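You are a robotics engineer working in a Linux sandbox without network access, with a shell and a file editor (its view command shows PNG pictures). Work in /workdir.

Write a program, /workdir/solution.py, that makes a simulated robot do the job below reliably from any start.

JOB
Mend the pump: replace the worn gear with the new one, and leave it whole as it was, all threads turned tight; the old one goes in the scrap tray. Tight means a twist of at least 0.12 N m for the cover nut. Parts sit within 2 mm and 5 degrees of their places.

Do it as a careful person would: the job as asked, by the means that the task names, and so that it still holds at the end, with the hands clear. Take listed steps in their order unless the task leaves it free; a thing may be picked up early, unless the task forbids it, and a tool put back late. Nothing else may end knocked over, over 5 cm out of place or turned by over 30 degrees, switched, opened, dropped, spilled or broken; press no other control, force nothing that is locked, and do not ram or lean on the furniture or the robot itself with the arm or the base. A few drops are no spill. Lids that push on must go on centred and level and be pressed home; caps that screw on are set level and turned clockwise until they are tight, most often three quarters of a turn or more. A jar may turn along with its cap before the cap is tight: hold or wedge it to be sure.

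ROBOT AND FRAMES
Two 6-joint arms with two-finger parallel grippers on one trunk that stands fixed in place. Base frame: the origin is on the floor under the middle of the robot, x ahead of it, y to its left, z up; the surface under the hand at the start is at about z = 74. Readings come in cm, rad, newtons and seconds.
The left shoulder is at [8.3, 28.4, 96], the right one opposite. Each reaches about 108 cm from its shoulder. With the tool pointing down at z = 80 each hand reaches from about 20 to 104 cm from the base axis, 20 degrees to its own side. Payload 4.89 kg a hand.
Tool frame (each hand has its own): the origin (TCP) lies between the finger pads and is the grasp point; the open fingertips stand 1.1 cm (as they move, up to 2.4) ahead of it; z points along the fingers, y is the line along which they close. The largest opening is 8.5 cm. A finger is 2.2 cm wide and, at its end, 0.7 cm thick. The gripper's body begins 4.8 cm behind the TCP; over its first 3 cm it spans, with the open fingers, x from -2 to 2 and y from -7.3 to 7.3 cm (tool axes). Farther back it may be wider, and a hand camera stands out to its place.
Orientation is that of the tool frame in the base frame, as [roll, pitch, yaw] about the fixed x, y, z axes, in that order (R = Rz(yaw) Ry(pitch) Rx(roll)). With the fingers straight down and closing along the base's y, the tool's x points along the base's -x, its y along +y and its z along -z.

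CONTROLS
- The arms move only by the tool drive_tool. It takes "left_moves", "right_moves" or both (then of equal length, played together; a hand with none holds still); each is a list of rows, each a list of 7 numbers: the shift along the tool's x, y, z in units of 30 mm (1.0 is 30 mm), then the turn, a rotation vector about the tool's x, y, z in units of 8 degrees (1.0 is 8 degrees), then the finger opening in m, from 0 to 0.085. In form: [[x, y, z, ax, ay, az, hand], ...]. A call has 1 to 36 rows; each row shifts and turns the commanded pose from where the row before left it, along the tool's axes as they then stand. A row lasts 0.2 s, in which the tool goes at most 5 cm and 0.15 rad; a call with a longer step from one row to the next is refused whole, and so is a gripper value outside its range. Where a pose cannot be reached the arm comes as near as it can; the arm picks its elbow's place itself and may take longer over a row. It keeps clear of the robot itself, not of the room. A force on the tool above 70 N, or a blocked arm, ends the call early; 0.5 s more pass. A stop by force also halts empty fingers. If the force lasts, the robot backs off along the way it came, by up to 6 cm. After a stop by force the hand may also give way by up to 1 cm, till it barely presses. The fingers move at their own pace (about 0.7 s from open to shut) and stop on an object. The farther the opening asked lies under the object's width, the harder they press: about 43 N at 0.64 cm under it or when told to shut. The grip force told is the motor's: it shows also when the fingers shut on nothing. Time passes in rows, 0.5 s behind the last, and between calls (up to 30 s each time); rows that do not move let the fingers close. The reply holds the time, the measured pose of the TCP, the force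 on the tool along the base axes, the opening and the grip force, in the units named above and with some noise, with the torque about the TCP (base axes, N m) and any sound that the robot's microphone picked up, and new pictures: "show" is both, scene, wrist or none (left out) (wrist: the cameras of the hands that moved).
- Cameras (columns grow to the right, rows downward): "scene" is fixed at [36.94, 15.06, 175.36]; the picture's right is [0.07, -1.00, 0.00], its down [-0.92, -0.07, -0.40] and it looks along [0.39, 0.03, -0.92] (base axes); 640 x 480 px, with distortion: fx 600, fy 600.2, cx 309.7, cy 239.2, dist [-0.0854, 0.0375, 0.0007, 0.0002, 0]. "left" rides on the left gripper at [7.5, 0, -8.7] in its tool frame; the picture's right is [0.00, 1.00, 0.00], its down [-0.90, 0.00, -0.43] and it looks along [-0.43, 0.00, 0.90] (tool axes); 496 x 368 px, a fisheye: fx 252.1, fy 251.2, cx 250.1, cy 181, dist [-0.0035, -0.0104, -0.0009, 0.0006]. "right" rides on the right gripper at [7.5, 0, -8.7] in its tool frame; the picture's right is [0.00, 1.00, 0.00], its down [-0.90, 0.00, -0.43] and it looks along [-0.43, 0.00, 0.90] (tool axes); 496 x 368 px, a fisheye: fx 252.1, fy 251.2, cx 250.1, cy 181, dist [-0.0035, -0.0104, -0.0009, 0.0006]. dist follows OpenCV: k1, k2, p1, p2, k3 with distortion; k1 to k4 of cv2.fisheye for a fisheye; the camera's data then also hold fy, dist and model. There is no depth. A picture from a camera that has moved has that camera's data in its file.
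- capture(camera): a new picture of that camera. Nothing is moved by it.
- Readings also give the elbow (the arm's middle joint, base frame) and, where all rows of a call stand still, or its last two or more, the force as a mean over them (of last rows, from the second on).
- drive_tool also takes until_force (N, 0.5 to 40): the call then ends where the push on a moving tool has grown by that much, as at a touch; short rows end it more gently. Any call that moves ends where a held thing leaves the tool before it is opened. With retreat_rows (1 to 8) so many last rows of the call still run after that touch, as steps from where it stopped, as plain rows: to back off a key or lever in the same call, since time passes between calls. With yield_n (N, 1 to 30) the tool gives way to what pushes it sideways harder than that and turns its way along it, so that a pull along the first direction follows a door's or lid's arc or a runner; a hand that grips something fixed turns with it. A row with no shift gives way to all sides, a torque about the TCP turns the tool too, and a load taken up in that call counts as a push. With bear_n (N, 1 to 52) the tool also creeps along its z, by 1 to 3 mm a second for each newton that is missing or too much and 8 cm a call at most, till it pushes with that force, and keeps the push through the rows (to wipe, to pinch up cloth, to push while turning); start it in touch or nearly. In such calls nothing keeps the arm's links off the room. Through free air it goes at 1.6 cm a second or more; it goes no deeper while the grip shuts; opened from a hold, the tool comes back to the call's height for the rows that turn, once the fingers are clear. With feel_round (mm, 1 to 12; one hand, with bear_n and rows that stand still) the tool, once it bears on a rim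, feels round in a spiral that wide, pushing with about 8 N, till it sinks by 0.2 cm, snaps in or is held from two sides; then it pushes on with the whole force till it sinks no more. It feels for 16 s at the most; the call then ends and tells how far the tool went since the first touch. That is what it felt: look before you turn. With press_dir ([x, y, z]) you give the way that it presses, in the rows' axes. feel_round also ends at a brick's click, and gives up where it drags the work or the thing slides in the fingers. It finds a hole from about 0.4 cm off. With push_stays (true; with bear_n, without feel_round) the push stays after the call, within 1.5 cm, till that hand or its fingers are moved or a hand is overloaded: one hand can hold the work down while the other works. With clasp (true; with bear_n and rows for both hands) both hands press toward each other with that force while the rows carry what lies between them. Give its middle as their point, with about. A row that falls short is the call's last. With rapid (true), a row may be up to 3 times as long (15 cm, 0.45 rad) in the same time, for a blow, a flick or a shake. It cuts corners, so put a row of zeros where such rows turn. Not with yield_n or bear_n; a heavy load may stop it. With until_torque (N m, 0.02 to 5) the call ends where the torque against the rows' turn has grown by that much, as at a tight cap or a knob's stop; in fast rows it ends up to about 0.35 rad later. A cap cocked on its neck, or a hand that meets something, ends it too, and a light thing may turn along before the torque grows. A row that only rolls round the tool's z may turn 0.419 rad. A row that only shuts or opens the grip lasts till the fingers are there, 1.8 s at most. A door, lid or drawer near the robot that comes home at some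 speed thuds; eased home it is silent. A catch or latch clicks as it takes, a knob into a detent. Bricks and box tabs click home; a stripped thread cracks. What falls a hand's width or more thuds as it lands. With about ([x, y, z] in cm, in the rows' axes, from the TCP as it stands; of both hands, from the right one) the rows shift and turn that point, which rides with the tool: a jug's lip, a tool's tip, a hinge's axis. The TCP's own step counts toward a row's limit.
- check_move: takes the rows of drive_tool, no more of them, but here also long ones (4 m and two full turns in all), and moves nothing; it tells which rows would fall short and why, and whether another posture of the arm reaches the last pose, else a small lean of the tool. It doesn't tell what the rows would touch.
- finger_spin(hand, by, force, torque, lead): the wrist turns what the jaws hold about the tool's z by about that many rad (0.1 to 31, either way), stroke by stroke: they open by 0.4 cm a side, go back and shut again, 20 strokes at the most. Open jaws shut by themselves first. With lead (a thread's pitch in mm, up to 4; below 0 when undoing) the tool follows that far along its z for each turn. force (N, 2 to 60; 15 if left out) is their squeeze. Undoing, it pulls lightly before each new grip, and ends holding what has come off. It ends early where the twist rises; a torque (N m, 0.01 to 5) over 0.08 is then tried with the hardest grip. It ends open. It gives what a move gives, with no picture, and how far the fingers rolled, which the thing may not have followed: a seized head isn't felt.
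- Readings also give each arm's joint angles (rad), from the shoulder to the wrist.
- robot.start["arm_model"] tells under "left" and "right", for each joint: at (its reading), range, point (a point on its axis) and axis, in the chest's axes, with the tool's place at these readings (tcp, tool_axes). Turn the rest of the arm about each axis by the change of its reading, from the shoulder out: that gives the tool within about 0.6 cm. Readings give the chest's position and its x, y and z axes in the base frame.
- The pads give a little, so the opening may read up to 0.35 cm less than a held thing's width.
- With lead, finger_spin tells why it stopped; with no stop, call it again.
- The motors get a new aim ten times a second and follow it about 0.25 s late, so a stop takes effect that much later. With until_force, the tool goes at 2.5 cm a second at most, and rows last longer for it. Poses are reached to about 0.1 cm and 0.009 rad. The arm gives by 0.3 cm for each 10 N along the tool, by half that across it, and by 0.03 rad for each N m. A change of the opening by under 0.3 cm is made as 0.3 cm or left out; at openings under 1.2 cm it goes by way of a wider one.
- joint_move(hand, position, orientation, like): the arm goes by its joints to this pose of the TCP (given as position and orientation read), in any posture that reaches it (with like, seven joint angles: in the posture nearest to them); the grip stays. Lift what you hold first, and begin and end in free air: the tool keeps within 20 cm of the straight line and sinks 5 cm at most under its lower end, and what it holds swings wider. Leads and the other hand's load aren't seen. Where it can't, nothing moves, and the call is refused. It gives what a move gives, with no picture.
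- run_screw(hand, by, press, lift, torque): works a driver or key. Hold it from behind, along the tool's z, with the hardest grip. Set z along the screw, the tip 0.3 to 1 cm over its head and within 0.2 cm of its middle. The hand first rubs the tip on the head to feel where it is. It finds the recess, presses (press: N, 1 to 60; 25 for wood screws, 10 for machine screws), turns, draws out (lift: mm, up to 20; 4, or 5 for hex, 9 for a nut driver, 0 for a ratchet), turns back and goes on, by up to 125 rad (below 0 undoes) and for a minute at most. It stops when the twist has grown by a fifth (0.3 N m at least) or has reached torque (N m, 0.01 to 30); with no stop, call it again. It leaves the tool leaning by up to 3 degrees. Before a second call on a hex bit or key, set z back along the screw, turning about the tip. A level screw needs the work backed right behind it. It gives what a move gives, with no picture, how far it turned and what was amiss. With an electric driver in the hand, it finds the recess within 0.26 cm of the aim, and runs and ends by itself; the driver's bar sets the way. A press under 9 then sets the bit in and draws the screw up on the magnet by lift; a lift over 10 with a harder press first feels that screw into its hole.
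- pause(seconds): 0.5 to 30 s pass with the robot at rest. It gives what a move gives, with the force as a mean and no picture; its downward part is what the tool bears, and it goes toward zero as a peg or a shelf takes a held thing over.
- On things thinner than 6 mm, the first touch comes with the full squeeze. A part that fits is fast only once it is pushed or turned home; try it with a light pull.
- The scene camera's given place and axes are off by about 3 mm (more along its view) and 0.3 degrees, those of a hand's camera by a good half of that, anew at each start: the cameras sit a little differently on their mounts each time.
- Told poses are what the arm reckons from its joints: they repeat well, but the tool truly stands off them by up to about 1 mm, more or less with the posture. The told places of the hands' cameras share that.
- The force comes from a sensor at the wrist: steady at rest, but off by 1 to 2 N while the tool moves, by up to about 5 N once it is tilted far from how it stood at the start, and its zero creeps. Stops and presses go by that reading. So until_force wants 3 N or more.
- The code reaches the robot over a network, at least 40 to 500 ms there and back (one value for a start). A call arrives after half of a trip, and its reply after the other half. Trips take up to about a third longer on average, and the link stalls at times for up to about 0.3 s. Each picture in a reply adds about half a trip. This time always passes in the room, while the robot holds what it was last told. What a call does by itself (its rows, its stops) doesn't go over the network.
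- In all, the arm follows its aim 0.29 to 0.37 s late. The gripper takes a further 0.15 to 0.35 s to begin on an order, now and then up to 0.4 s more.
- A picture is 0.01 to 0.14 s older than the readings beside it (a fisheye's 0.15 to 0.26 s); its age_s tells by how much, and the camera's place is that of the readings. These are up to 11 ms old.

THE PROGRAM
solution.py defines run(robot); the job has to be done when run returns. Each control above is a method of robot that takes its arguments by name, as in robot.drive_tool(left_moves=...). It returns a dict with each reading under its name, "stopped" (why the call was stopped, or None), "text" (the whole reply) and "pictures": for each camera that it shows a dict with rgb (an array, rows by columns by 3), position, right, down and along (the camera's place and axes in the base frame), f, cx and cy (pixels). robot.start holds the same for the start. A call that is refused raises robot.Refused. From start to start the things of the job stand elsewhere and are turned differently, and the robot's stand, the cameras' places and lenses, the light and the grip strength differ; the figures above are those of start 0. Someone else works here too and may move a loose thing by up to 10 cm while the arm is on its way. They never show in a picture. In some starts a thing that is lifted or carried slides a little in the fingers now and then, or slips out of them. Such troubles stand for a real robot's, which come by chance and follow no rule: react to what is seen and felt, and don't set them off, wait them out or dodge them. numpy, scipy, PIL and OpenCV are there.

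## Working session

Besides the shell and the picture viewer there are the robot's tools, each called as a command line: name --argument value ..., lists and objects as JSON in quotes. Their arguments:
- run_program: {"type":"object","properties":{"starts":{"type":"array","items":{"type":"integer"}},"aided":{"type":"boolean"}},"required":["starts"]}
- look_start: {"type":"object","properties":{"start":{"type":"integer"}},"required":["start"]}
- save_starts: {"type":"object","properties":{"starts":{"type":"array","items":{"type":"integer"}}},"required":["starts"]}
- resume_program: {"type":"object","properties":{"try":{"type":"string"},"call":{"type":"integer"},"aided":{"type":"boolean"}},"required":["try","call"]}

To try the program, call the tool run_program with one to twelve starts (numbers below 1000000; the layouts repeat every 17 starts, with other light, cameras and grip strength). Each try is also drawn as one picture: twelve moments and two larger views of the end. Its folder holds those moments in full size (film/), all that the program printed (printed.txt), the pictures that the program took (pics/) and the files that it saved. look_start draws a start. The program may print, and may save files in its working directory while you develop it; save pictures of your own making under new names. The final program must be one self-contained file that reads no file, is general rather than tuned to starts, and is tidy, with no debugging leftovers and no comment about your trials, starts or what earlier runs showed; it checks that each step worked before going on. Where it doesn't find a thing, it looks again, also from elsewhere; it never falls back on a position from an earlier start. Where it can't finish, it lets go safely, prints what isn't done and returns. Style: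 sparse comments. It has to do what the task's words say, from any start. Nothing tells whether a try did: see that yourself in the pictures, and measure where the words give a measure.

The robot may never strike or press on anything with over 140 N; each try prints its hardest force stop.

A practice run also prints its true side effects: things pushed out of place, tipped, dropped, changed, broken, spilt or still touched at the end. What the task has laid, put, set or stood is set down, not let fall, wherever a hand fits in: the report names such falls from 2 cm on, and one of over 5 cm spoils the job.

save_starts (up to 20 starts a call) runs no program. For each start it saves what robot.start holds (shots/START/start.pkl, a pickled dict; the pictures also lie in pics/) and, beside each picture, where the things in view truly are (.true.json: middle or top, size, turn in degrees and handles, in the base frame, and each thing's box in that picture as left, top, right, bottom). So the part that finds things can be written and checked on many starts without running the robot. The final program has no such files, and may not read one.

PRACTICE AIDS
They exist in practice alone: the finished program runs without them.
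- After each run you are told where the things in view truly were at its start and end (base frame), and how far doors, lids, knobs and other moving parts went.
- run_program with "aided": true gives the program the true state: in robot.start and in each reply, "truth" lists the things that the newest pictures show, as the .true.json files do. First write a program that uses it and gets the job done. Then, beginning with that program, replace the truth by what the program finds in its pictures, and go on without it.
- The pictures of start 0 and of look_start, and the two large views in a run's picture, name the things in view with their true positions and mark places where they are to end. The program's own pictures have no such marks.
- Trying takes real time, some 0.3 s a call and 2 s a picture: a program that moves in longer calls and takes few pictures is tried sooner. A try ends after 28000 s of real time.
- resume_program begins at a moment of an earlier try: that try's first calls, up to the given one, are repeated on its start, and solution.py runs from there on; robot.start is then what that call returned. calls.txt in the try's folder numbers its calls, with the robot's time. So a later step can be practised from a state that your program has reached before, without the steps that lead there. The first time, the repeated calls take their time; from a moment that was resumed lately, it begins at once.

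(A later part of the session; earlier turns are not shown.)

```bash
cd /workdir && sed -n 1,400p src/30_job.py
```

```text
MOST_LEAN = 56 * DEG
MOUNT_DOUBT = [0.25, 0.25, 0.3, 0.005, 0.005, 0.005]
SEARCH = [np.zeros(3)] + [0.11 * heading(angle * DEG) for angle in (0, 180, 60, 240, 120, 300)]


class Job:
    def __init__(self, robot):
        self.robot = robot
        self.arms = [Arm(robot, "left"), Arm(robot, "right")]
        self.parked, self.arm, self.pump, self.tray, self.leaflet = [], None, None, None, None
        self.held, self.first_scene, self.survey, self.done = None, None, [], []
        self.table, self.vain_searches, self.attempt = 74.0, 0, 0
        self.nuts = [Part("cover nut", NUTS, [x, 0, 1.5], 0.28, brassy) for x in (STUD, -STUD)]
        self.cover = Part("cover", COVERS, [0, 0, 0], 0.4)
        self.worn = Part("worn gear", GEARS, [-SHAFT, 0, -1.5], 0.18, partial(has_hue, RUST))
        self.new = Part("new gear", GEARS, [-SHAFT, 0, -1.5], 0.27, partial(has_hue, STEEL), fitted=False)
        self.parts = self.nuts + [self.cover, self.worn, self.new]
        self.steps = [("find the pump", self.find_pump), ("find the new gear", self.locate, self.new),
                      ("take off the first nut", self.take_off, self.nuts[0]),
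                      ("take off the second nut", self.take_off, self.nuts[1]),
                      ("take off the cover", self.take_off, self.cover),
                      ("put the worn gear in the scrap tray", self.scrap),
                      ("fit the new gear", self.fit_gear), ("fit the cover", self.fit_cover),
                      ("tighten the first nut", self.tighten, self.nuts[0]),
                      ("tighten the second nut", self.tighten, self.nuts[1]),
                      ("see the worn gear stay in the scrap tray", self.scrap)]

    def mend(self):
        for name, step, *parts in self.steps:
            for self.attempt in range(16):
                try:
                    DEBUG('STEP', name)
                    step(*parts)
                    self.done.append(name)
                    break
                except (Trouble, self.robot.Refused) as trouble:
                    print(f"Could not {name} yet: {trouble}.")
                    self.let_go()
                    if self.vain_searches > 2:
                        break
            if name not in self.done:
                return

    # Hands

    @property
    def clear(self):
        """The level above everything that stands around the pump."""
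        loose = [part for part in self.parts if part.pose and not part.fitted and not (self.held and part is self.held[0])]
        return self.table + HOUSING + DRIVE_TOP + 0.8 + 2.5 * any(self.near_pump(part.pose.place, 3) for part in loose)

    def park(self, arm):
        if arm not in self.parked:
            arm.travel(np.append(arm.rest, self.table + 34), pointing_down(0), self.table + 26, 8.5)
            self.parked.append(arm)

    def use(self, arm):
        for other in self.arms:
            if other is not arm:
                self.park(other)
        self.arm, self.parked = arm, [other for other in self.arms if other is not arm]
        return arm

    def reach_left(self, place):
        return max(arm.slack(place) for arm in self.arms)

    def within_sight(self, place):
        return (place[0] > 24 and np.linalg.norm(place - self.pump.place) < 55 and self.reach_left(place) > -10
                and not self.in_leaflet(place, 0))

    def hand_for(self, place, spare=1.0):
        """A hand that reaches place with ease, by choice one that has measured the pump; else the one that reaches best."""
        place = np.append(place[:2], self.table + 10)
        able = [arm for arm in self.arms if arm.slack(place) > spare]
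        if able:
            return max(able, key=lambda arm: (bool(arm.pump), arm is self.arm, arm.slack(place)))
        return max(self.arms, key=lambda arm: arm.slack(place))

    def hand_at_pump(self, part):
        """Takes a hand into use for the part's seat, with the pump measured by its own camera."""
        arm = self.use(self.hand_for((self.pump @ part.seat).place))
        if not arm.pump:
            self.measure_pump(arm, self.pump)
        return arm

    def let_go(self):
        """After a mishap: set down what is held, open the hand and raise it."""
        arm = self.arm
        try:
            if self.held:
                self.check_hold()
                self.rise()
                self.lay_aside(self.map_table())
        except (Trouble, self.robot.Refused):
            pass
        try:
            if self.held:
                arm.touch(arm.place[2] - self.table, step=0.3)
                self.release()
            if arm:
                arm.grip(max(arm.opening, min(arm.width + 1.2, 8.5)))
                arm.move(np.append(arm.aim[:2], max(arm.aim[2], min(self.clear + 2.5, arm.ceiling(arm.aim, arm.aim_axes)))))
        except (Trouble, self.robot.Refused) as trouble:
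            print(f"The {arm.name} hand is not clear: {trouble}.")

    # Looking

    def scene(self):
        """The fixed camera's picture with both hands out of the way."""
        for arm in self.arms:
            self.park(arm)
        return View(self.robot.capture(camera="scene")["pictures"]["scene"])

    def overview(self, place):
        arm = self.use(self.hand_for(place, -8))
        return [arm.look_down(place, yaw, self.table + 29) for yaw in self.nearest_first((-90, 0, 90))]

    def close_up(self, place):
        arm = self.use(self.hand_for(place))
        if not arm.mount.any():
            _, arm.mount = fit(self.pump_views(arm, self.pump), self.solid, self.pump, [0.3, 0.3, 0, 0, 0, 0], MOUNT_DOUBT, (6, 4, 3, 2, 2))
            DEBUG('mount', arm.name, arm.mount.round(3), _.place, _.score)
        yaws = self.nearest_first((-90, 0, 90) if self.vain_searches else (-60, 60))
        return [self.look_from(place + 2.5 * heading(yaw), yaw, self.clear + 2) for yaw in yaws]

    def look_from(self, place, yaw, height):
        tool = Pose(np.append(place[:2], height), pointing_down(yaw))
        while self.hits_leaflet(tool, hand_points(7, 8.5)):
            tool.place -= self.leaflet.axes[:, 0]
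        return self.arm.look_down(tool.place, yaw, height)

    def nearest_first(self, degrees):
        return np.radians(degrees[::-1] if lean_and_yaw(self.arm.axes)[1] > 0 else degrees)

    def find_pump(self):
        stations = [np.array([x, y, self.table + HOUSING]) for x, y in ((60, 0), (60, 35), (60, -35))]
        views = [View(picture) for picture in self.robot.start["pictures"].values()]
        for station in [None] + stations:
            views = views if station is None else self.overview(station) + [self.scene()]
            for guess in sweep(views, CLOSED_PUMP, attitudes(range(0, 180, 4)), stations[0] + [15, 0, 0], 50, 0.3)[:2]:
                DEBUG('pump guess', guess.place, guess.score)
                if guess.score < 0.15 or self.reach_left(guess.place) < 0:
                    continue
                ends = guess.at([[-STUD, 0, 4], [STUD, 0, 4]])
                arm = self.use(max(self.arms, key=lambda arm: min(arm.slack(end) for end in ends)))
                view = arm.look_down(guess.place, -90 * DEG, self.table + 30)
                turned = [Pose(guess.place, axes) for axes in attitudes(range(0, 180, 2))]
                pose = scan([view], CLOSED_PUMP, turned, 8, 0.2)[0]
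                DEBUG('pump close', pose.place, pose.score)
                if pose.score > 0.35:
                    return self.measure_pump(arm, pose)
        raise Trouble("no pump in sight")

    def pump_views(self, arm, pump):
        return [arm.look_down(pump.place, yaw * DEG, self.table + height)
                for yaw, height in ((-90, 28), (-90, 15), (0, 15), (90, 15), (90, 28))]

    def measure_pump(self, arm, rough):
        """Fit the pump's pose and the error of this hand's camera to views from several sides."""
        views = self.pump_views(arm, rough)
        pose, _ = fit(views, self.solid, rough, [1, 1, 0.5, 0, 0, 0.1], MOUNT_DOUBT, (8, 6, 4, 3, 2))
        if not self.pump:
            pose = scan(views, SHAFTS, [pose, pose @ Pose([0, 0, 0], turn(UP * math.pi))], 0, 0.08)[0]
        DEBUG('seen pump', pose.place, pose.score)
        pose.place[2] = self.feel_housing(arm, pose)
        pose, mount = fit(views, self.solid, pose, [1, 1, 0, 0, 0, 0.1], MOUNT_DOUBT, (6, 4, 3, 2, 2, 2))
        DEBUG('pump', arm.name, pose.place.round(2), round(pose.yaw / DEG, 2), pose.score, mount.round(3))
        if pose.score < 0.35:
            raise Trouble("the pump could not be measured")
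        arm.pump, arm.mount = pose, mount
        if not self.pump:
            self.pump, self.table, self.first_scene = pose, pose.place[2] - HOUSING, self.scene()
            self.survey = [views[0], views[-1], self.first_scene]
            feet = [Pose(pose.place + [25, 0, -HOUSING], axes) for axes in attitudes(range(-40, 41))]
            self.leaflet = next((foot for foot in scan(self.survey, LEAFLET_FOOT, feet, 14, 0.3) if foot.score > 0.4), None)
            DEBUG('leaflet', self.leaflet and (self.leaflet.place, self.leaflet.score))
            for nut in self.nuts:
                seats = [pose @ Pose(nut.seat.place, axes) for axes in attitudes(range(-30, 30, 6))]
                seen, _ = fit(views[1:4], NUT, scan(views[1:4], NUT, seats, 0.2, 0.08)[0], [0.1, 0.1, 0.1, 0, 0, 0.1], reaches=(2, 2))
                nut.seat = Pose(nut.home.place, pose.axes.T @ seen.axes)
                DEBUG('nut seat', pose.within(seen.place).round(2), round(nut.seat.yaw / DEG, 1), seen.score)

    def feel_housing(self, arm, pump):
        """The level of the housing's top, felt with a fingertip beside the nearer stud."""
        stud = max(pump.at([[-STUD, 0, 0], [STUD, 0, 0]]), key=arm.slack)
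        top = 1.0 if self.cover.fitted else 0.0
        ahead = arm.ahead(stud)
        axes = pointing_down(ahead + wrap(pump.yaw + math.pi / 2 - ahead, math.pi))
        arm.travel(stud + UP * (top + fingertip(3) + 1.0), axes, self.clear + 2.5, 3.0)
        if not arm.touch(2.0, step=0.1):
            raise Trouble("the pump is not where it was seen")
        level = arm.place[2] - fingertip(3) - top
        arm.move(arm.aim + UP)
        return level

    @property
    def solid(self):
        return CLOSED_PUMP if self.cover.fitted else OPEN_PUMP

    def near_pump(self, place, margin=0.0):
        x, y, _ = np.abs(self.pump.within(place))
        return x < 8 + margin and y < 4 + margin

    def in_pump(self, points):
        return self.solid.contains(self.pump.within(points)).any()

    def in_leaflet(self, points, margin):
        """Whether a point lies behind the face of the leaflet, which stands behind the pump and leans back."""
        if not self.leaflet:
            return False
        x, y, z = self.leaflet.within(points).T
        return np.any((x > z / 3 - margin) & (np.abs(y) < 21 + margin))

    def hits_leaflet(self, tool, hand):
        return self.in_leaflet(tool.at(hand), 0.7) or self.in_leaflet(tool.at([0, 0, -22]), 6)

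    def others_at(self, place, part):
        """The other parts that were last seen at this place."""
        poses = {other: self.pump @ other.seat if other.fitted else other.pose for other in self.parts if other is not part}
        return [other for other, pose in poses.items() if pose and np.linalg.norm(pose.place - place) < other.sort.radius]

    def unlikeliness(self, part, pose, rough=False):
        """0 for a part resting on the table or the pump, a little on anything else, 1 where it cannot be."""
        corners, local = part.sort.shape.corners, self.pump.inverse() @ pose
        twin = part.sort is NUTS and any(other.sort is NUTS for other in self.others_at(pose.place, part))
        inside = self.solid.contains(local.at(0.85 * corners) + UP * 0.3).mean() > (0.2 if rough else 0.04)
        lowered = local.at(corners) - UP * (1.7 if rough else 0.7)
        afloat = lowered[:, 2].min() > -HOUSING and not self.solid.contains(lowered).any()
        return 1 if twin or inside or (afloat and self.near_pump(pose.place, 2)) else 0.1 * afloat

    def table_leads(self, part, views, station):
        centre = np.append(station[:2], self.table + part.sort.shape.resting(UP * 0, np.eye(3)).place[2])
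        if part is self.cover:
            found = sweep(views, COVER, attitudes(range(0, 180, 6)), centre, 30, 0.2)
        else:
            found = clumps(views, centre, 34, part.sort.radius, part.sort.shape.tones)
        found = [pose for pose in found if not self.near_pump(pose.place, 1.5) and self.within_sight(pose.place)][:14]
        for pose in found:
            showing = [view for view in views if view.shows(pose.place + 1.5 * part.sort.radius * RING).all()] or views
            guess = part.guesses(showing, pose.place, self.table, 0.14)[0]
            off_colour = any(view.tool for view in showing) and not part.shows_colour(showing, guess)
            pose.score += guess.score - 0.4 * off_colour - 0.3 * len(self.others_at(guess.place, part))
        DEBUG('leads', [(pose.place[:2].round(1), float(round(pose.score, 2))) for pose in sorted(found, key=best_first)[:4]])
        return [pose.place for pose in sorted(found, key=best_first)]

    def change_leads(self, part):
        found = [pose for pose in changes(self.first_scene, self.scene(), self.pump.place - UP * 4.5)
                 if pose.score > 0.15 * part.sort.area and self.within_sight(pose.place)]
        DEBUG('changes', [(pose.place[:2].round(1), round(pose.score, 1)) for pose in found])
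        found.sort(key=lambda pose: abs(math.log(pose.score / part.sort.area)) + len(self.others_at(pose.place, part))
                   + np.linalg.norm(pose.place - part.pose.place) / 25)
        return [pose.place for pose in found]

    def pump_leads(self, part):
        found = []
        for end in (-5, 5):
            views = self.close_up(self.pump.at([end, 0, 0]))
            for side, level in ((-4, PLATE), (4, PLATE), (0, HOUSING + self.cover.fitted)):
                guesses = part.guesses(views, self.pump.at([end, side, 0]), self.table + level, part.sort.radius ** 0.5 / 10, reach=5.5)
                found += [pose for pose in guesses if self.unlikeliness(part, pose) < 1 and part.shows_colour(views, pose)][:1]
        DEBUG('pump leads', [(pose.place.round(1), round(pose.score, 2)) for pose in sorted(found, key=best_first)[:4]])
        return [pose.place for pose in sorted(found, key=best_first)]

    def leads(self, part):
        """Lists of places where a part may be: where it last was, then what further pictures suggest."""
        last = [part.pose.place] if part.pose else []
        yield last
        yield self.change_leads(part) if last else self.table_leads(part, self.survey, self.pump.place)
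        by_pump = last and self.near_pump(last[0], 4)
        if by_pump:
            yield self.pump_leads(part)
        for count, station in enumerate(last + [self.pump.place + [x, y, 0] for x, y in ((0, 0), (-18, 0), (-8, -30), (-8, 30))]):
            station = np.array([min(station[0], self.pump.place[0]), station[1], 0])
            yield self.table_leads(part, self.overview(station), station)
            if count == 0 and not by_pump:
                yield self.pump_leads(part)

    def on_seat(self, part, views):
        """Whether the pictures show the part in its seat or standing proud of it; notes how it sits."""
        face, home = part.sort.face, (self.arm.pump or self.pump) @ part.home
        spins = attitudes(range(0, 36, 4) if part.sort is GEARS else [0])
        guess = scan(views, face, [home @ Pose(UP * z, axes) for z in np.arange(0, 4, 0.3) for axes in spins], 0.25, 0.08)[0]
        pose, _ = fit(views, face, guess, [0.1, 0.1, 0.2, 0, 0, 0.1], reaches=(3, 2, 2))
        DEBUG('on seat', part.name, round(pose.score, 2), home.within(pose.place).round(2), round((home.inverse() @ pose).yaw / DEG, 1))
        part.fitted = pose.score > 0.45 and part.shows_colour(views, pose @ Pose(UP * 2))
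        if part.fitted:
            part.seat = part.home @ Pose(UP * max(pose.place[2] - home.place[2], 0), home.axes.T @ pose.axes)
        return part.fitted

    def levels(self, place):
        """The heights on which something may rest near place, and whether it then lies askew."""
        flat, askew = [0, PLATE, 2.2], [0, 0.7, 1.4, 2.2]
        if self.depth_in_tray(place) > 0:
            flat.insert(0, TRAY_FLOOR)
        if self.near_pump(place, 1):
            flat += [HOUSING, HOUSING + 1, HOUSING + 2]
            askew += list(HOUSING + np.arange(-2.25, 2.3, 0.75))
        return [(self.table + z, False) for z in flat] + [(self.table + z, True) for z in askew]

    def sightings(self, part):
        """Follows up the leads. Gives each pose in which the part seems to lie; ends if it is in its seat."""
        tried = []
        for places in self.leads(part):
            for place in [place for place in places if all(np.linalg.norm((place - old)[:2]) > 1.5 for old in tried)][:3]:
                tried.append(place)
                try:
                    views = self.close_up(place)
                except Trouble:
                    continue
                if part.sort.face and np.linalg.norm(self.pump.within(place)[:2] - part.home.place[:2]) < 4 and self.on_seat(part, views):
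                    return
                pose = part.recognise(views, place, self.levels(place), partial(self.unlikeliness, part))
                if pose:
                    yield pose

    def locate(self, part):
        """Find a part. Away from the pump, or after grips that missed, a weak sighting counts only if no better one turns up."""
        found = []
        for pose in self.sightings(part):
            found.append(pose)
            doubt = part.misses + (not self.near_pump(pose.place, 4))
            if pose.score > min(part.sure * (1 + 0.3 * doubt), part.plain):
                break
        else:
            part.misses = 0
        self.vain_searches = 0 if found or part.fitted else self.vain_searches + 1
        if self.vain_searches:
            raise Trouble(f"the {part.name} is not in sight")
        if not part.fitted:
            pose = min(found, key=best_first)
            if part is self.cover and pose.axes[:, 0] @ part.pose.axes[:, 0] < 0:
                pose.axes = pose.axes @ turn(UP * math.pi)
            part.pose = pose

    def map_table(self, place=None):
        """A fresh map of the table around place, or else in front of the pump."""
        arm, place = self.arm, self.pump.place - [16, 0, 0] if place is None else place
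        if self.held:
            arm.travel(np.append(place[:2], self.table + 26), pointing_down(0), self.table + 26)
        view = arm.look() if self.held else self.look_from(place, 0, self.table + 30)
        return TableMap(view, np.append(place[:2], self.table))

    # Picking up and setting down

    def grips(self, part, arm, plain=False):
        """Pairs of a tool pose and a grip that take the part where it lies, clear of the pump. Best first."""
        options = []
        for grip in part.sort.grips[:1] if plain else part.sort.grips:
            for local in grip.tools:
                if part.pose.axes[2] @ local.axes[:, 2] > -math.cos(MOST_LEAN) or (plain and local.score < 0):
                    continue
                tool = part.pose @ local
                _, across, along = tool.axes.T
                points = tool.at(grip.snug)
                if (points[:, 2].min() < self.table or self.in_pump(points) or self.hits_leaflet(tool, grip.snug)
                        or not arm.reaches(tool.place, tool.axes) or not arm.reaches(tool.place - 3 * along, tool.axes, 0.2)):
                    continue
                lean, yaw = lean_and_yaw(tool.axes)
                tight = self.in_pump(tool.at(grip.ample))
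                least_tilt = math.pi - local.tilt - MOST_LEAN
                tilt_after = next((tilt * DEG for tilt in part.sort.tilts if tilt * DEG > least_tilt), TURN)
                tool.score = (local.score - np.linalg.norm(lean) - 0.1 * abs(yaw) - 0.3 * tight - 0.3 * abs(across[2])
                              - 0.5 * max(-along[0], 0) - 0.6 * tilt_after - 0.03 * arm.across(tool))
                tool.score -= sum(math.exp(-4 * (2 - (old.axes[:, 1] @ across) ** 2 - (old.axes[:, 2] @ along) ** 2))
                                  for old in part.failed_grips if np.linalg.norm(old.place - tool.place) < 1.5)
                options.append((tool, grip))
        return sorted(options, key=lambda option: -option[0].score)

    def approach(self, part, tool, opening):
        """Stop a little short of the tool pose, and see that the part is still there."""
        part.failed_grips.append(tool)
        self.arm.travel(tool.place - 3 * tool.axes[:, 2], tool.axes, self.clear + 2.5, opening)
        if not part.fitted:
            view = self.arm.look()
            shown = view.shows(part.pose.at(part.sort.shape.corners)).mean()
            score = scan([view], part.sort.shape, [part.pose], 0.25, 0.08)[0].score
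            DEBUG('before grip', round(score, 2), round(part.pose.score, 2), round(shown, 2))
            if shown > 0.6 and score < 0.3 * shown * part.pose.score:
                part.misses += 1
                raise Trouble(f"the {part.name} has moved")

    def pick(self, part, tool, grip):
        arm = self.arm
        self.approach(part, tool, grip.opening)
        above = arm.aim
        arm.move(tool.place, step=0.4, free=False, until_force=6)
        blocked = np.linalg.norm(arm.place - tool.place) > min(0.6, grip.beyond + 0.2)
        if not blocked:
            arm.grip(0)
        DEBUG('gripped', part.name, arm.width, (arm.place - tool.place).round(2), arm.force, 'lean', round(180 - tool.tilt / DEG), 'pitch', round(180 - (part.pose.inverse() @ tool).tilt / DEG))
        if abs(arm.width - grip.width) > max(0.3, 0.08 * grip.width):
            part.misses += 1
            arm.grip(grip.opening)
            arm.move(above)
            raise Trouble(f"something is in the way at the {part.name}" if blocked else f"the fingers missed the {part.name}")
        part.failed_grips, part.misses = [], 0
        held = arm.tool.inverse() @ part.pose
        held.place[1] -= held.at([0, 0, grip.height])[1]
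```

```bash
cd /workdir && sed -n 401,800p src/30_job.py; cat dev/ed.py dev/debug.py dev/log.sh
```

```text
        self.held = part, held, arm.width
        if arm.move(arm.aim + UP * (4.2 if part.fitted else 1.5), step=0.4, free=False, until_force=15):
            self.check_hold()
            arm.move(tool.place, step=0.4, free=False, until_force=6)
            self.release()
            raise Trouble(f"the {part.name} is stuck")
        part.fitted = False
        self.check_hold()

    def check_hold(self):
        part, held, width = self.held
        part.pose = self.arm.tool @ held
        if self.arm.width < width - 0.5:
            DEBUG('SLIP', part.name, part.pose.place, self.pump.within(part.pose.place))
            self.held, part.fitted, part.fell = None, False, True
            raise Trouble(f"the {part.name} slipped out of the fingers")

    def hang(self, axes):
        """How far the held part reaches below the TCP with the tool turned so."""
        part, held, _ = self.held
        return -(Pose([0, 0, 0], axes) @ held).at(part.sort.shape.corners)[:, 2].min()

    def rise(self):
        arm = self.arm
        height = min(self.clear + self.hang(arm.axes), arm.ceiling(arm.aim, arm.aim_axes))
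        arm.move(np.append(arm.aim[:2], max(arm.aim[2], height)))

    def carry(self, place, axes):
        try:
            self.arm.travel(place, axes, self.clear + max(self.hang(self.arm.axes), self.hang(axes)) + 0.3)
        finally:
            self.check_hold()

    def release(self):
        arm, (part, held, width) = self.arm, self.held
        part.pose, part.fell, self.held = arm.tool @ held, False, None
        arm.grip(min(width + 1.4, 8.5))
        arm.move(arm.aim - (3 if part.upright else 2 + part.sort.radius) * arm.aim_axes[:, 2], step=1.0)

    def set_down(self, tool):
        """Lower what is held from just above the tool pose until it stands, and let it go."""
        arm = self.arm
        met = arm.touch(arm.aim[2] - tool.place[2] + 0.8, step=0.15)
        DEBUG('set down', met, (arm.place - tool.place).round(2))
        self.check_hold()
        if not met:
            raise Trouble(f"there is nothing under the {self.held[0].name}")
        self.release()

    def placing(self, table, spots, yaws):
        """A tool pose that rests the held part on one of the spots, as near upright as the hand can turn it."""
        arm, (part, held, width) = self.arm, self.held
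        pose, hand = arm.tool @ held, hand_points(width, width + 1.4)
        hinge = np.cross(UP, pose.axes[:, 2] if pose.tilt < 165 * DEG else -arm.axes[:, 2])
        hinge /= max(np.linalg.norm(hinge), 1e-9)
        for tilt in part.sort.tilts + (180,):
            axes = turn(hinge * (tilt * DEG - pose.tilt)) @ pose.axes
            if (axes @ held.axes.T)[2, 2] > -math.cos(MOST_LEAN + 3 * DEG):
                continue
            for spot in spots:
                for yaw in yaws:
                    rest = part.sort.shape.resting(spot, turn(UP * yaw * DEG) @ axes)
                    tool = rest @ held.inverse()
                    points = tool.at(hand)
                    wrist = tool.place - arm.hand_length * tool.axes[:, 2]
                    if (min(34, spot[0] - 5) < wrist[0] < spot[0] + 5 and points[:, 2].min() > self.table - 0.5
                            and arm.reaches(tool.place, tool.axes, 1.0) and arm.reaches(tool.place + UP * 8, tool.axes)
                            and table.room_at(points[points[:, 2] < self.table + 12]).min() > 0
                            and table.room_at(rest.at(part.sort.shape.corners)).min() > 1.5):
                        DEBUG('lay', part.name, tilt, spot, yaw, round(math.degrees(math.acos(-tool.axes[2, 2]))), round(points[:, 2].min() - self.table, 1))
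                        return tool
        return None

    def tip_up(self, table, origin):
        """Turn the held part toward upright, low over the table where it lay. False if there is no room."""
        arm, (part, held, _) = self.arm, self.held
        spot = np.append(origin.place[:2], self.table)
        if part.upright or origin.place[2] > self.table + 3 or self.near_pump(spot, 8):
            return False
        tool = self.placing(table.emptied(spot, 6), [spot], [0])
        if not tool or (tool @ held).tilt > origin.tilt - 20 * DEG or abs(arm.roll(tool.place, tool.axes) - arm.roll(arm.place, arm.axes)) > 2:
            return False
        above = tool.place + UP * 1.2
        poses = arm.line(np.append(arm.aim[:2], max(arm.aim[2], above[2])))
        arm.follow(poses + arm.line(above, tool.axes, start=poses[-1]))
        self.check_hold()
        self.set_down(tool)
        return True

    def lay_aside(self, table, taker=None):
        """Set the held part on bare table in front of the pump, within the taker's reach."""
        arm, part = self.arm, self.held[0]
        wanted = part.sort.room + 4 * (not part.upright)
        spots, rooms = table.grid[::6, ::6].reshape(-1, 3), table.room[::6, ::6].ravel()
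        cost = np.linalg.norm(spots - arm.place, axis=1) - 2 * np.minimum(rooms, wanted + 2) - 5 * np.minimum(rooms, wanted)
        spots = [spots[k] for k in np.argsort(cost) if rooms[k] > 3.5 and spots[k, 0] < self.pump.place[0]
                 and all(a.slack(spots[k] + UP * 8) > 3 for a in (arm, taker or arm))]
        tool = self.placing(table, spots[:500], sorted(range(-180, 180, 15), key=abs))
        if not tool:
            raise Trouble(f"there is no room for the {part.name}")
        self.carry(tool.place + UP * 2.0, tool.axes)
        self.set_down(tool)

    def drag(self, part):
        """Draw a part that is hemmed in toward bare table, under the shut fingertips."""
        arm, shape = self.use(self.hand_for(part.pose.place)), part.sort.shape
        table, hand = self.map_table(part.pose.place), hand_points(0, 0.3)
        top = np.append(part.pose.place[:2], part.pose.at(shape.corners)[:, 2].max())
        body = part.pose.at(0.8 * shape.corners) + UP * 0.4
        options = []
        for yaw, facing, lean in product(range(0, 360, 15), (0, 180), (0, 12)):
            way = heading(yaw * DEG)
            axes = turn(np.cross(UP, way) * lean * DEG) @ pointing_down((yaw + facing) * DEG)
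            tool = Pose(top + 0.8 * way - fingertip(0) * axes[:, 2], axes)
            path = np.r_[body + way, tool.at(hand)] + np.arange(4)[:, None, None] * way
            if (not self.in_pump(path) and not self.in_leaflet(path, 0) and not self.hits_leaflet(tool, hand)
                    and all(arm.reaches(tool.place + step, axes) for step in (UP * 3, 4 * way))):
                x, y, _ = self.pump.within(top + 4 * way)
                tool.score = (min(table.room_at(top + (part.sort.radius + 4) * way), 4) + math.hypot(max(abs(x) - STUD, 0), y)
                              - 0.05 * lean - 0.5 * abs(arm.roll(tool.place, axes)))
                options.append((tool, way))
        if options:
            tool, way = max(options, key=lambda option: option[0].score)
            self.approach(part, tool, 0)
            arm.move(tool.place + UP * 0.7)
            met = arm.touch(part.sort.radius + 0.5, force=5)
            DEBUG('drag', part.name, met, (arm.place - tool.place).round(2), way, round(180 - tool.tilt / DEG))
            if met:
                arm.move(arm.aim + 4 * way, step=0.25, free=False, bear_n=7)
            DEBUG('dragged', (arm.place - tool.place).round(2), arm.force)
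            arm.move(arm.place + UP * 3)
            part.pose.place = part.pose.place + 3 * way

    def stand_up(self, part, taker):
        """Take the part with either hand, and set it down more upright and within the taker's reach."""
        choices = [(*options[0], helper) for helper in self.arms for options in [self.grips(part, helper)] if options]
        if not choices or len(part.failed_grips) > 3:
            part.misses += 1
            if self.depth_in_tray(part.pose.place) < 0:
                self.drag(part)
            part.failed_grips = []
            raise Trouble(f"no hand can get at the {part.name}")
        tool, grip, helper = max(choices, key=lambda choice: choice[0].score + 0.2 * (choice[2] is self.arm))
        self.use(helper)
        table, origin = self.map_table(), part.pose
        self.pick(part, tool, grip)
        if not self.tip_up(table, origin):
            self.lay_aside(table, taker)

    def fetch(self, part, arm, suits=lambda tool: True):
        """Get the part upright into this hand, standing it up or handing it over by the table if need be."""
        for _ in range(7):
            if not part.fitted:
                self.locate(part)
            if part.fitted:
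                part.pose = (arm.pump or self.pump) @ part.seat
            if part.pose.tilt < 10 * DEG and len(part.failed_grips) < 3:
                for tool, grip in self.grips(part, arm, plain=True):
                    if suits(tool):
                        self.use(arm)
                        return self.pick(part, tool, grip)
            self.stand_up(part, arm)
        raise Trouble(f"the {part.name} does not stay upright")

    # Threads

    def nut_grip(self, nut, way):
        """The tool pose on the nut's flats with the longest stroke ahead; way is 1 to tighten, -1 to undo."""
        arm, grip = self.arm, NUTS.grips[0]
        seat = arm.pump @ nut.seat
        rise = np.clip(PITCH * (nut.undone / TURN - 0.4 * way), 0, THREAD - 0.1)
        place = seat.place + UP * (rise + fingertip(grip.width) - grip.beyond)
        tools = [Pose(place, pointing_down(seat.yaw + nut.undone + closing * DEG)) for closing in range(30, 360, 60)]
        return min((tool for tool in tools if abs(arm.roll(place, tool.axes)) < 163 * DEG), key=lambda tool: way * arm.roll(place, tool.axes))

    def grip_nut(self, nut, way):
        arm, tool = self.arm, self.nut_grip(nut, way)
        if np.linalg.norm(arm.place - tool.place) > 1.5:
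            arm.travel(tool.place + UP * 2.2, tool.axes, self.clear + 2.5, 2.7)
            arm.settle(tool.place, tool.axes)
        else:
            poses = arm.line(arm.aim, opening=2.7) + arm.line(tool.place, opening=2.7)
            arm.follow(poses + arm.rolling(arm.roll(arm.aim, tool.axes) - arm.roll(arm.aim, arm.aim_axes), 2.7, start=poses[-1]))
        arm.zero()
        arm.grip(0)
        if abs(arm.width - NUTS.grips[0].width) > 0.35:
            raise Trouble("the fingers missed the nut")

    def turn_nut(self, nut, way, span=TURN, step=0.41, **options):
        """Turn the gripped nut by the span or as far as the wrist goes. Returns why it stopped, or None."""
        arm = self.arm
        before = arm.roll(arm.place, arm.axes)
        stopped = arm.follow(arm.rolling(way * min(span, 160 * DEG - way * before), step=step), free=False, **options)
        nut.undone -= arm.roll(arm.place, arm.axes) - before
        DEBUG('turn', round(nut.undone / DEG), arm.place.round(2), arm.force, round(arm.twist, 3), arm.width, 'STOP' * bool(stopped))
        return stopped

    def nut_holds(self):
        """A light pull tells whether the gripped nut is on its thread."""
        arm, place = self.arm, self.arm.aim
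        arm.move(place + UP * 0.45, step=0.15, free=False)
        holds = arm.force[2] < -4
        DEBUG('pull', round(arm.place[2] - place[2], 2), arm.force)
        arm.move(place, step=0.3, free=False)
        return holds

    def unscrew(self, nut):
        arm = self.arm
        while True:
            self.grip_nut(nut, -1)
            if self.turn_nut(nut, -1):
                raise Trouble("the nut does not turn")
            if nut.undone > THREAD_ANGLE + 0.3 * TURN and not self.nut_holds():
                break
            if nut.undone > 2 * THREAD_ANGLE:
                raise Trouble("the nut does not come off")
        loose = arm.pump @ nut.seat @ Pose(UP * THREAD, turn(UP * nut.undone))
        self.held, nut.fitted = (nut, arm.tool.inverse() @ loose, arm.width), False
        arm.move(arm.aim + UP, step=0.3, free=False, until_force=10)
        self.check_hold()

    def start_nut(self, nut):
        """Fetch a nut, set it on its stud and turn it until it has taken the thread."""
        arm = self.arm
        self.fetch(nut, arm)
        nut.undone = THREAD_ANGLE
        tool = self.nut_grip(nut, 1)
        place = tool.place - tool.axes @ (self.held[1].place * [1, 1, 0])
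        self.carry(place + UP * 1.9, tool.axes)
        for shift in SEARCH:
            arm.settle(place + shift + UP * 1.1, tool.axes)
            arm.zero()
            met = arm.touch(1.4, step=0.1)
            DEBUG('nut on stud', met, (arm.place - place).round(2))
            self.check_hold()
            if met:
                arm.move(arm.aim - UP * 0.15, free=False)
                self.turn_nut(nut, 1)
                self.check_hold()
                if self.nut_holds():
                    nut.fitted, self.held = True, None
                    return
            nut.undone = THREAD_ANGLE
            arm.move(place + UP * 1.9)
            arm.follow(arm.rolling(arm.roll(place, tool.axes) - arm.roll(place, arm.aim_axes)))
        raise Trouble("the nut does not take the thread")

    def tighten(self, nut):
        """Run the nut down until it drags, then creep on until the twist, read at rest, is well over tight."""
        arm = self.hand_at_pump(nut)
        if not nut.fitted:
            self.start_nut(nut)
        while nut.undone > -2 * TURN:
            self.grip_nut(nut, 1)
            if nut.undone > 200 * DEG and not self.turn_nut(nut, 1, nut.undone - 60 * DEG, until_torque=0.08):
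                continue
            if not self.turn_nut(nut, 1, max(nut.undone - 40 * DEG, 1 * DEG), until_torque=0.08):
                self.turn_nut(nut, 1, step=0.06, until_torque=0.07)
            while arm.twist < 1.8 * TIGHT and arm.roll(arm.place, arm.axes) < 158 * DEG:
                self.turn_nut(nut, 1, (1 if arm.twist > TIGHT else 3) * DEG)
            if arm.twist >= 1.8 * TIGHT:
                break
        twist = arm.twist
        arm.grip(2.7)
        arm.move(arm.aim + UP * 2.5)
        if twist < TIGHT or nut.undone > TURN:
            raise Trouble("the nut does not run down its thread")

    # The steps

    def take_off(self, part):
        """Get a part off the pump, whether it is in its seat or has fallen there, and lay it on the table."""
        if not part.fitted:
            self.locate(part)
        if part.fitted:
            arm = self.hand_at_pump(part)
            table = self.map_table()
            if part.sort is NUTS:
                self.unscrew(part)
            else:
                self.fetch(part, arm)
            self.lay_aside(table)
        elif self.near_pump(part.pose.place, part.sort.radius + 2):
            self.stand_up(part, self.hand_for(self.pump.place))

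    def find_tray(self):
        level = np.append(self.pump.place[:2], self.table + 3)
        stations = [self.pump.place + [-4, y, 0] for y in (-30, 30, 0)]
        if self.tray is None:
            views = [View(picture) for picture in self.robot.start["pictures"].values()]
            self.tray = next((tray for view in views for tray in [red_tray(view, level)] if tray is not None), None)
        for station in ([] if self.tray is None else [self.tray.mean(0)]) + stations:
            view = self.use(self.hand_for(station, -12)).look_down(station, 0, self.table + 28)
            self.tray = red_tray(view, level)
            if self.tray is not None:
                DEBUG('tray', self.tray.mean(0))
                return
        raise Trouble("the scrap tray is not in sight")

    def depth_in_tray(self, place):
        return -1 if self.tray is None else cv2.pointPolygonTest(self.tray, (float(place[0]), float(place[1])), True)

    def scrapped(self):
        """Whether the worn gear is seen in the scrap tray."""
        if not self.worn.fitted:
            self.locate(self.worn)
        self.find_tray()
        return not self.worn.fitted and self.depth_in_tray(self.worn.pose.place) > 1.5

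    def scrap(self):
        worn = self.worn
        if self.scrapped() and not (worn.fell and self.attempt < 10):
            return
        middle = np.append(self.tray.mean(0), self.table + TRAY_FLOOR)
        spots = sorted((spot for spot in level_grid(middle, 13, 0.6).reshape(-1, 3) if self.depth_in_tray(spot) > 4.5),
                       key=lambda spot: np.linalg.norm(spot - middle))
        source = (self.pump @ worn.seat if worn.fitted else worn.pose).place
        arms = sorted(self.arms, key=lambda arm: (arm.slack(source + UP * 4) < 1, not arm.pump))
        options = [(arm, spot) for arm in arms for spot in spots if arm.slack(spot + UP * 14) > 0.5]
        if not options:
            raise Trouble("the scrap tray is out of reach")
        arm, spot = options[0]
        self.fetch(worn, arm)
        tool = Pose(spot + UP * GEAR.resting(UP * 0, np.eye(3)).place[2] - pointing_down(0) @ self.held[1].place, pointing_down(0))
        self.carry(tool.place + UP * 4, tool.axes)
        red, shown = redness(arm.look(), level_grid(spot, 40, 0.25))
        DEBUG('red', red.sum() / max(shown.sum(), 1))
        if red.sum() < 0.45 * shown.sum():
            raise Trouble("the scrap tray has moved")
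        self.set_down(tool)
        if not self.scrapped():
            raise Trouble("the worn gear is not in the scrap tray")

    def insert(self, part, seats, entry, tolerance, twist):
        """Fetch a part and lower it from the entry height into one of its like seats."""
        arm = self.arm

        def homes(held):
            tools = [seat @ held.inverse() for seat in seats]
            tools = [tool for tool in tools if arm.reaches(tool.place, tool.axes) and abs(tool.axes[:, 1] @ self.pump.axes[:, 0]) < 0.35]
            return sorted(tools, key=lambda tool: abs(arm.roll(tool.place, tool.axes)))

        self.fetch(part, arm, lambda tool: homes(tool.inverse() @ part.pose))
        tool = homes(self.held[1])[0]
        self.carry(tool.place + UP * (entry + 0.7), tool.axes)
        for shift, twist in [(shift, 0) for shift in SEARCH] + [(shift, way * twist) for shift in SEARCH[:3] for way in (1, -1)]:
            arm.settle(tool.place + shift + UP * entry, turn(UP * twist * DEG) @ tool.axes)
            DEBUG('entry', (arm.place - tool.place).round(2), (turn_between(tool.axes, arm.axes) / DEG).round(2))
            met = arm.touch(entry + 0.6, force=5, step=0.15)
            DEBUG('insert', part.name, met, (arm.place - tool.place).round(2), arm.force)
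            if 0.3 < arm.place[2] - tool.place[2] < tolerance:
                arm.touch(tolerance, force=12, step=0.1)
                DEBUG('pushed', (arm.place - tool.place).round(2), arm.force)
            self.check_hold()
            proud = arm.place[2] - tool.place[2]
            if proud < tolerance:
                self.release()
                seated = self.on_seat(part, self.close_up(part.pose.place))
                if not seated or part.seat.place[2] - part.home.place[2] > (0.55 if proud < 0.2 else 0.3):
                    raise Trouble(f"the {part.name} does not sit home")
                return
        raise Trouble(f"the {part.name} does not go in")

    def fit_gear(self):
        if self.new.fitted or self.near_pump(self.new.pose.place, 2):
            self.take_off(self.new)
        arm = self.hand_at_pump(self.new)
        drive = arm.pump @ Pose([SHAFT, 0, -1.5])
        views = self.close_up(drive.place)
        guess = scan(views, GEAR_FACE, [drive @ Pose([0, 0, 0], axes) for axes in attitudes(range(0, 36, 3))], 0.1, 0.08)[0]
        drive, _ = fit(views, GEAR_FACE, guess, [0.05, 0.05, 0, 0, 0, 0.1], reaches=(2, 2))
        DEBUG('drive', round(wrap(drive.yaw - arm.pump.yaw, 36 * DEG) / DEG, 1), drive.score, arm.pump.within(drive.place))
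        # A gap of the new gear has to meet a tooth of the drive gear.
        spin = 18 * DEG - (drive.yaw - arm.pump.yaw)
        seats = [arm.pump @ Pose(self.new.home.place, turn(UP * spin) @ axes) for axes in attitudes(range(0, 360, 36))]
        self.insert(self.new, seats, 4.2, 1.8, 6)

    def fit_cover(self):
        arm = self.hand_at_pump(self.cover)
        self.insert(self.cover, [arm.pump @ self.cover.home], 4.8, 1.0, 1.5)


def run(robot):
    job = Job(robot)
    job.mend()
    try:
        if job.arm:
            job.park(job.arm)
    except (Trouble, robot.Refused) as trouble:
        print(f"Could not draw back: {trouble}.")
    missing = [step[0] for step in job.steps if step[0] not in job.done]
    print("Not done: " + "; ".join(missing) + "." if missing else "The pump is mended.")
def sub(path, old, new, count=1):
    s=open(path).read()
    assert s.count(old)>=1, old
    open(path,'w').write(s.replace(old,new,count))
def between(path, a, b, new):
    s=open(path).read(); i=s.index(a); j=s.index(b,i) if b else len(s)
    open(path,'w').write(s[:i]+new+s[j:])
H,VI,SH,AR,JO=['/workdir/src/'+n for n in ('00_head.py','10_vision.py','12_shapes.py','20_arm.py','30_job.py')]


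import pickle as _pk, traceback as _tb
_S = {'t': 0, 'n': 0, 'f': None}
def DEBUG(*a):
    if _S['f'] is None: _S['f'] = open('debug.txt', 'w')
    print(f"{_S['t']:6.1f}", *a, file=_S['f'], flush=True)
_print = print
def print(*a, **k):
    _print(*a, **k)
    if not k: DEBUG('PRINT', *a)
_read = Arm.read
def _r(self, reply):
    _S['t'] = reply.get('time', 0); _read(self, reply)
    if reply.get('stopped') and 'force on the tool changed' not in reply['stopped']: DEBUG('STOP', reply['stopped'])
Arm.read = _r
_look = Arm.look
def _l(self):
    r = self.robot.capture(camera=self.name); r['tool'] = (self.place.copy(), self.axes.copy(), self.width); r['mount'] = self.mount
    _pk.dump(r, open(f"snap_{_S['n']:03d}_{self.name}_t{_S['t']:.0f}.pkl", 'wb')); _S['n'] += 1
    return View(r['pictures'][self.name], self.mount, self.tool, self.width)
Arm.look = _l
_run = run
def run(robot):
    np.set_printoptions(precision=2, suppress=True, linewidth=200)
    try: _run(robot)
    except Exception: DEBUG(_tb.format_exc()); raise
_mend = Job.mend
def _state(job):
    ps = lambda p: p and (p.place.tolist(), p.axes.tolist(), p.score)
    return dict(leaflet=ps(job.leaflet), pump=ps(job.pump), table=job.table, tray=None if job.tray is None else job.tray.tolist(), done=list(job.done),
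                arm=job.arm and job.arm.name, parked=[a.name for a in job.parked], arms=[(ps(a.pump), a.mount.tolist(), a.opening) for a in job.arms],
                parts=[(ps(p.pose), ps(p.seat), p.fitted, p.undone, p.fell) for p in job.parts])
def _m(self):
    _S['job'] = self; _mend(self)
Job.mend = _m
_D = DEBUG
def DEBUG(*a):
    if a[0] == 'STEP':
        print(_S['t'], repr(_state(_S['job'])), file=open('states.txt', 'a'))
        if _S['t'] > 2600 or _S.get('lost', 0) > 0: raise SystemExit
    if a[0] == 'PRINT' and 'not in sight' in a[1]: _S['lost'] = _S.get('lost', 0) + 1
    _D(*a)

_scene = Job.scene
def _sc(self):
    v = _scene(self); _pk.dump(v.__dict__ | {'told': (v.told.place, v.told.axes), 'camera': None}, open(f"scene_t{_S['t']:.0f}.pkl", 'wb')); return v
Job.scene = _sc
#!/bin/sh
# log.sh run [from [to]]
grep -v " turn \| pull \| entry \|before grip\|nut seat\|pump guess\|pump close\|seen pump\| STOP " runs/$1/debug.txt | sed 's/array//g; s/np.float64//g; s/  */ /g; s/PRINT Could not [^:]*:/!!/; s/recognise/rec/' | awk -v a=${2:-0} -v b=${3:-1e9} '$1>=a && $1<=b' | cut -c1-150
```

```bash
cd /workdir && cp -r src src_v5 && grep -n -v '^ *DEBUG(' src/*.py | awk -F: '{l=$0; sub(/^[^:]*:[^:]*:/,"",l); if (length(l)>120) print}'
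```

```text
src/10_vision.py:320:    return [Pose(points.mean(0), score=len(points) * 0.3 ** 2) for k in range(count) for points in [grid[patches == k + 1]]]
src/12_shapes.py:14:SHAFT_PRISMS = [(circle(0.7, SHAFT), -5, 3.9, ""), (circle(0.6, SHAFT), -5, DRIVE_TOP, "top"), (circle(0.73, -SHAFT), -5, 2, "top")]
src/12_shapes.py:100:    """A part with its home in the pump's frame. It counts as seen from the score sure on, as plain to see from plain on."""
src/12_shapes.py:113:        return scan(views, shape, [shape.resting(place, axes) for axes in (self.sort.askew if askew else self.sort.attitudes)], reach, cell)
src/12_shapes.py:125:                free = fit(views, shape, resting, [1, 1, 0.5, 0.15, 0.15, 0.2], reaches=(6, 4, 4, 3, 3, 2, 2)[0 if askew else 3:])[0]
src/20_arm.py:79:        return out > 18 and math.hypot(out, up) < self.span - spare and abs(roll) < self.ROLL_LIMIT and to_other_hand > 25
src/20_arm.py:153:        count = max(1, math.ceil(np.linalg.norm((place - start)[:2]) / 3.5), math.ceil(np.linalg.norm(lean1 - lean0) / 0.09))
src/20_arm.py:179:            reached = np.argmin([np.linalg.norm(self.place - p) + 10 * np.linalg.norm(self.axes - a) for p, a, _ in poses])
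src/30_job.py:51:        loose = [part for part in self.parts if part.pose and not part.fitted and not (self.held and part is self.held[0])]
src/30_job.py:74:        """A hand that reaches place with ease, by choice one that has measured the pump; else the one that reaches best."""
src/30_job.py:104:                arm.move(np.append(arm.aim[:2], max(arm.aim[2], min(self.clear + 2.5, arm.ceiling(arm.aim, arm.aim_axes)))))
src/30_job.py:123:            _, arm.mount = fit(self.pump_views(arm, self.pump), self.solid, self.pump, [0.3, 0.3, 0, 0, 0, 0], MOUNT_DOUBT, (6, 4, 3, 2, 2))
src/30_job.py:177:            self.leaflet = next((foot for foot in scan(self.survey, LEAFLET_FOOT, feet, 14, 0.3) if foot.score > 0.4), None)
src/30_job.py:181:                seen, _ = fit(views[1:4], NUT, scan(views[1:4], NUT, seats, 0.2, 0.08)[0], [0.1, 0.1, 0.1, 0, 0, 0.1], reaches=(2, 2))
src/30_job.py:221:        poses = {other: self.pump @ other.seat if other.fitted else other.pose for other in self.parts if other is not part}
src/30_job.py:222:        return [other for other, pose in poses.items() if pose and np.linalg.norm(pose.place - place) < other.sort.radius]
src/30_job.py:261:                guesses = part.guesses(views, self.pump.at([end, side, 0]), self.table + level, part.sort.radius ** 0.5 / 10, reach=5.5)
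src/30_job.py:262:                found += [pose for pose in guesses if self.unlikeliness(part, pose) < 1 and part.shows_colour(views, pose)][:1]
src/30_job.py:274:        for count, station in enumerate(last + [self.pump.place + [x, y, 0] for x, y in ((0, 0), (-18, 0), (-8, -30), (-8, 30))]):
src/30_job.py:284:        guess = scan(views, face, [home @ Pose(UP * z, axes) for z in np.arange(0, 4, 0.3) for axes in spins], 0.25, 0.08)[0]
src/30_job.py:306:            for place in [place for place in places if all(np.linalg.norm((place - old)[:2]) > 1.5 for old in tried)][:3]:
src/30_job.py:312:                if part.sort.face and np.linalg.norm(self.pump.within(place)[:2] - part.home.place[:2]) < 4 and self.on_seat(part, views):
src/30_job.py:319:        """Find a part. Away from the pump, or after grips that missed, a weak sighting counts only if no better one turns up."""
src/30_job.py:358:                        or not arm.reaches(tool.place, tool.axes) or not arm.reaches(tool.place - 3 * along, tool.axes, 0.2)):
src/30_job.py:397:            raise Trouble(f"something is in the way at the {part.name}" if blocked else f"the fingers missed the {part.name}")
src/30_job.py:481:        if not tool or (tool @ held).tilt > origin.tilt - 20 * DEG or abs(arm.roll(tool.place, tool.axes) - arm.roll(arm.place, arm.axes)) > 2:
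src/30_job.py:495:        cost = np.linalg.norm(spots - arm.place, axis=1) - 2 * np.minimum(rooms, wanted + 2) - 5 * np.minimum(rooms, wanted)
src/30_job.py:519:                tool.score = (min(table.room_at(top + (part.sort.radius + 4) * way), 4) + math.hypot(max(abs(x) - STUD, 0), y)
src/30_job.py:574:        return min((tool for tool in tools if abs(arm.roll(place, tool.axes)) < 163 * DEG), key=lambda tool: way * arm.roll(place, tool.axes))
src/30_job.py:583:            arm.follow(poses + arm.rolling(arm.roll(arm.aim, tool.axes) - arm.roll(arm.aim, arm.aim_axes), 2.7, start=poses[-1]))
src/30_job.py:724:        tool = Pose(spot + UP * GEAR.resting(UP * 0, np.eye(3)).place[2] - pointing_down(0) @ self.held[1].place, pointing_down(0))
src/30_job.py:740:            tools = [tool for tool in tools if arm.reaches(tool.place, tool.axes) and abs(tool.axes[:, 1] @ self.pump.axes[:, 0]) < 0.35]
src/30_job.py:746:        for shift, twist in [(shift, 0) for shift in SEARCH] + [(shift, way * twist) for shift in SEARCH[:3] for way in (1, -1)]:
src/30_job.py:770:        guess = scan(views, GEAR_FACE, [drive @ Pose([0, 0, 0], axes) for axes in attitudes(range(0, 36, 3))], 0.1, 0.08)[0]
```

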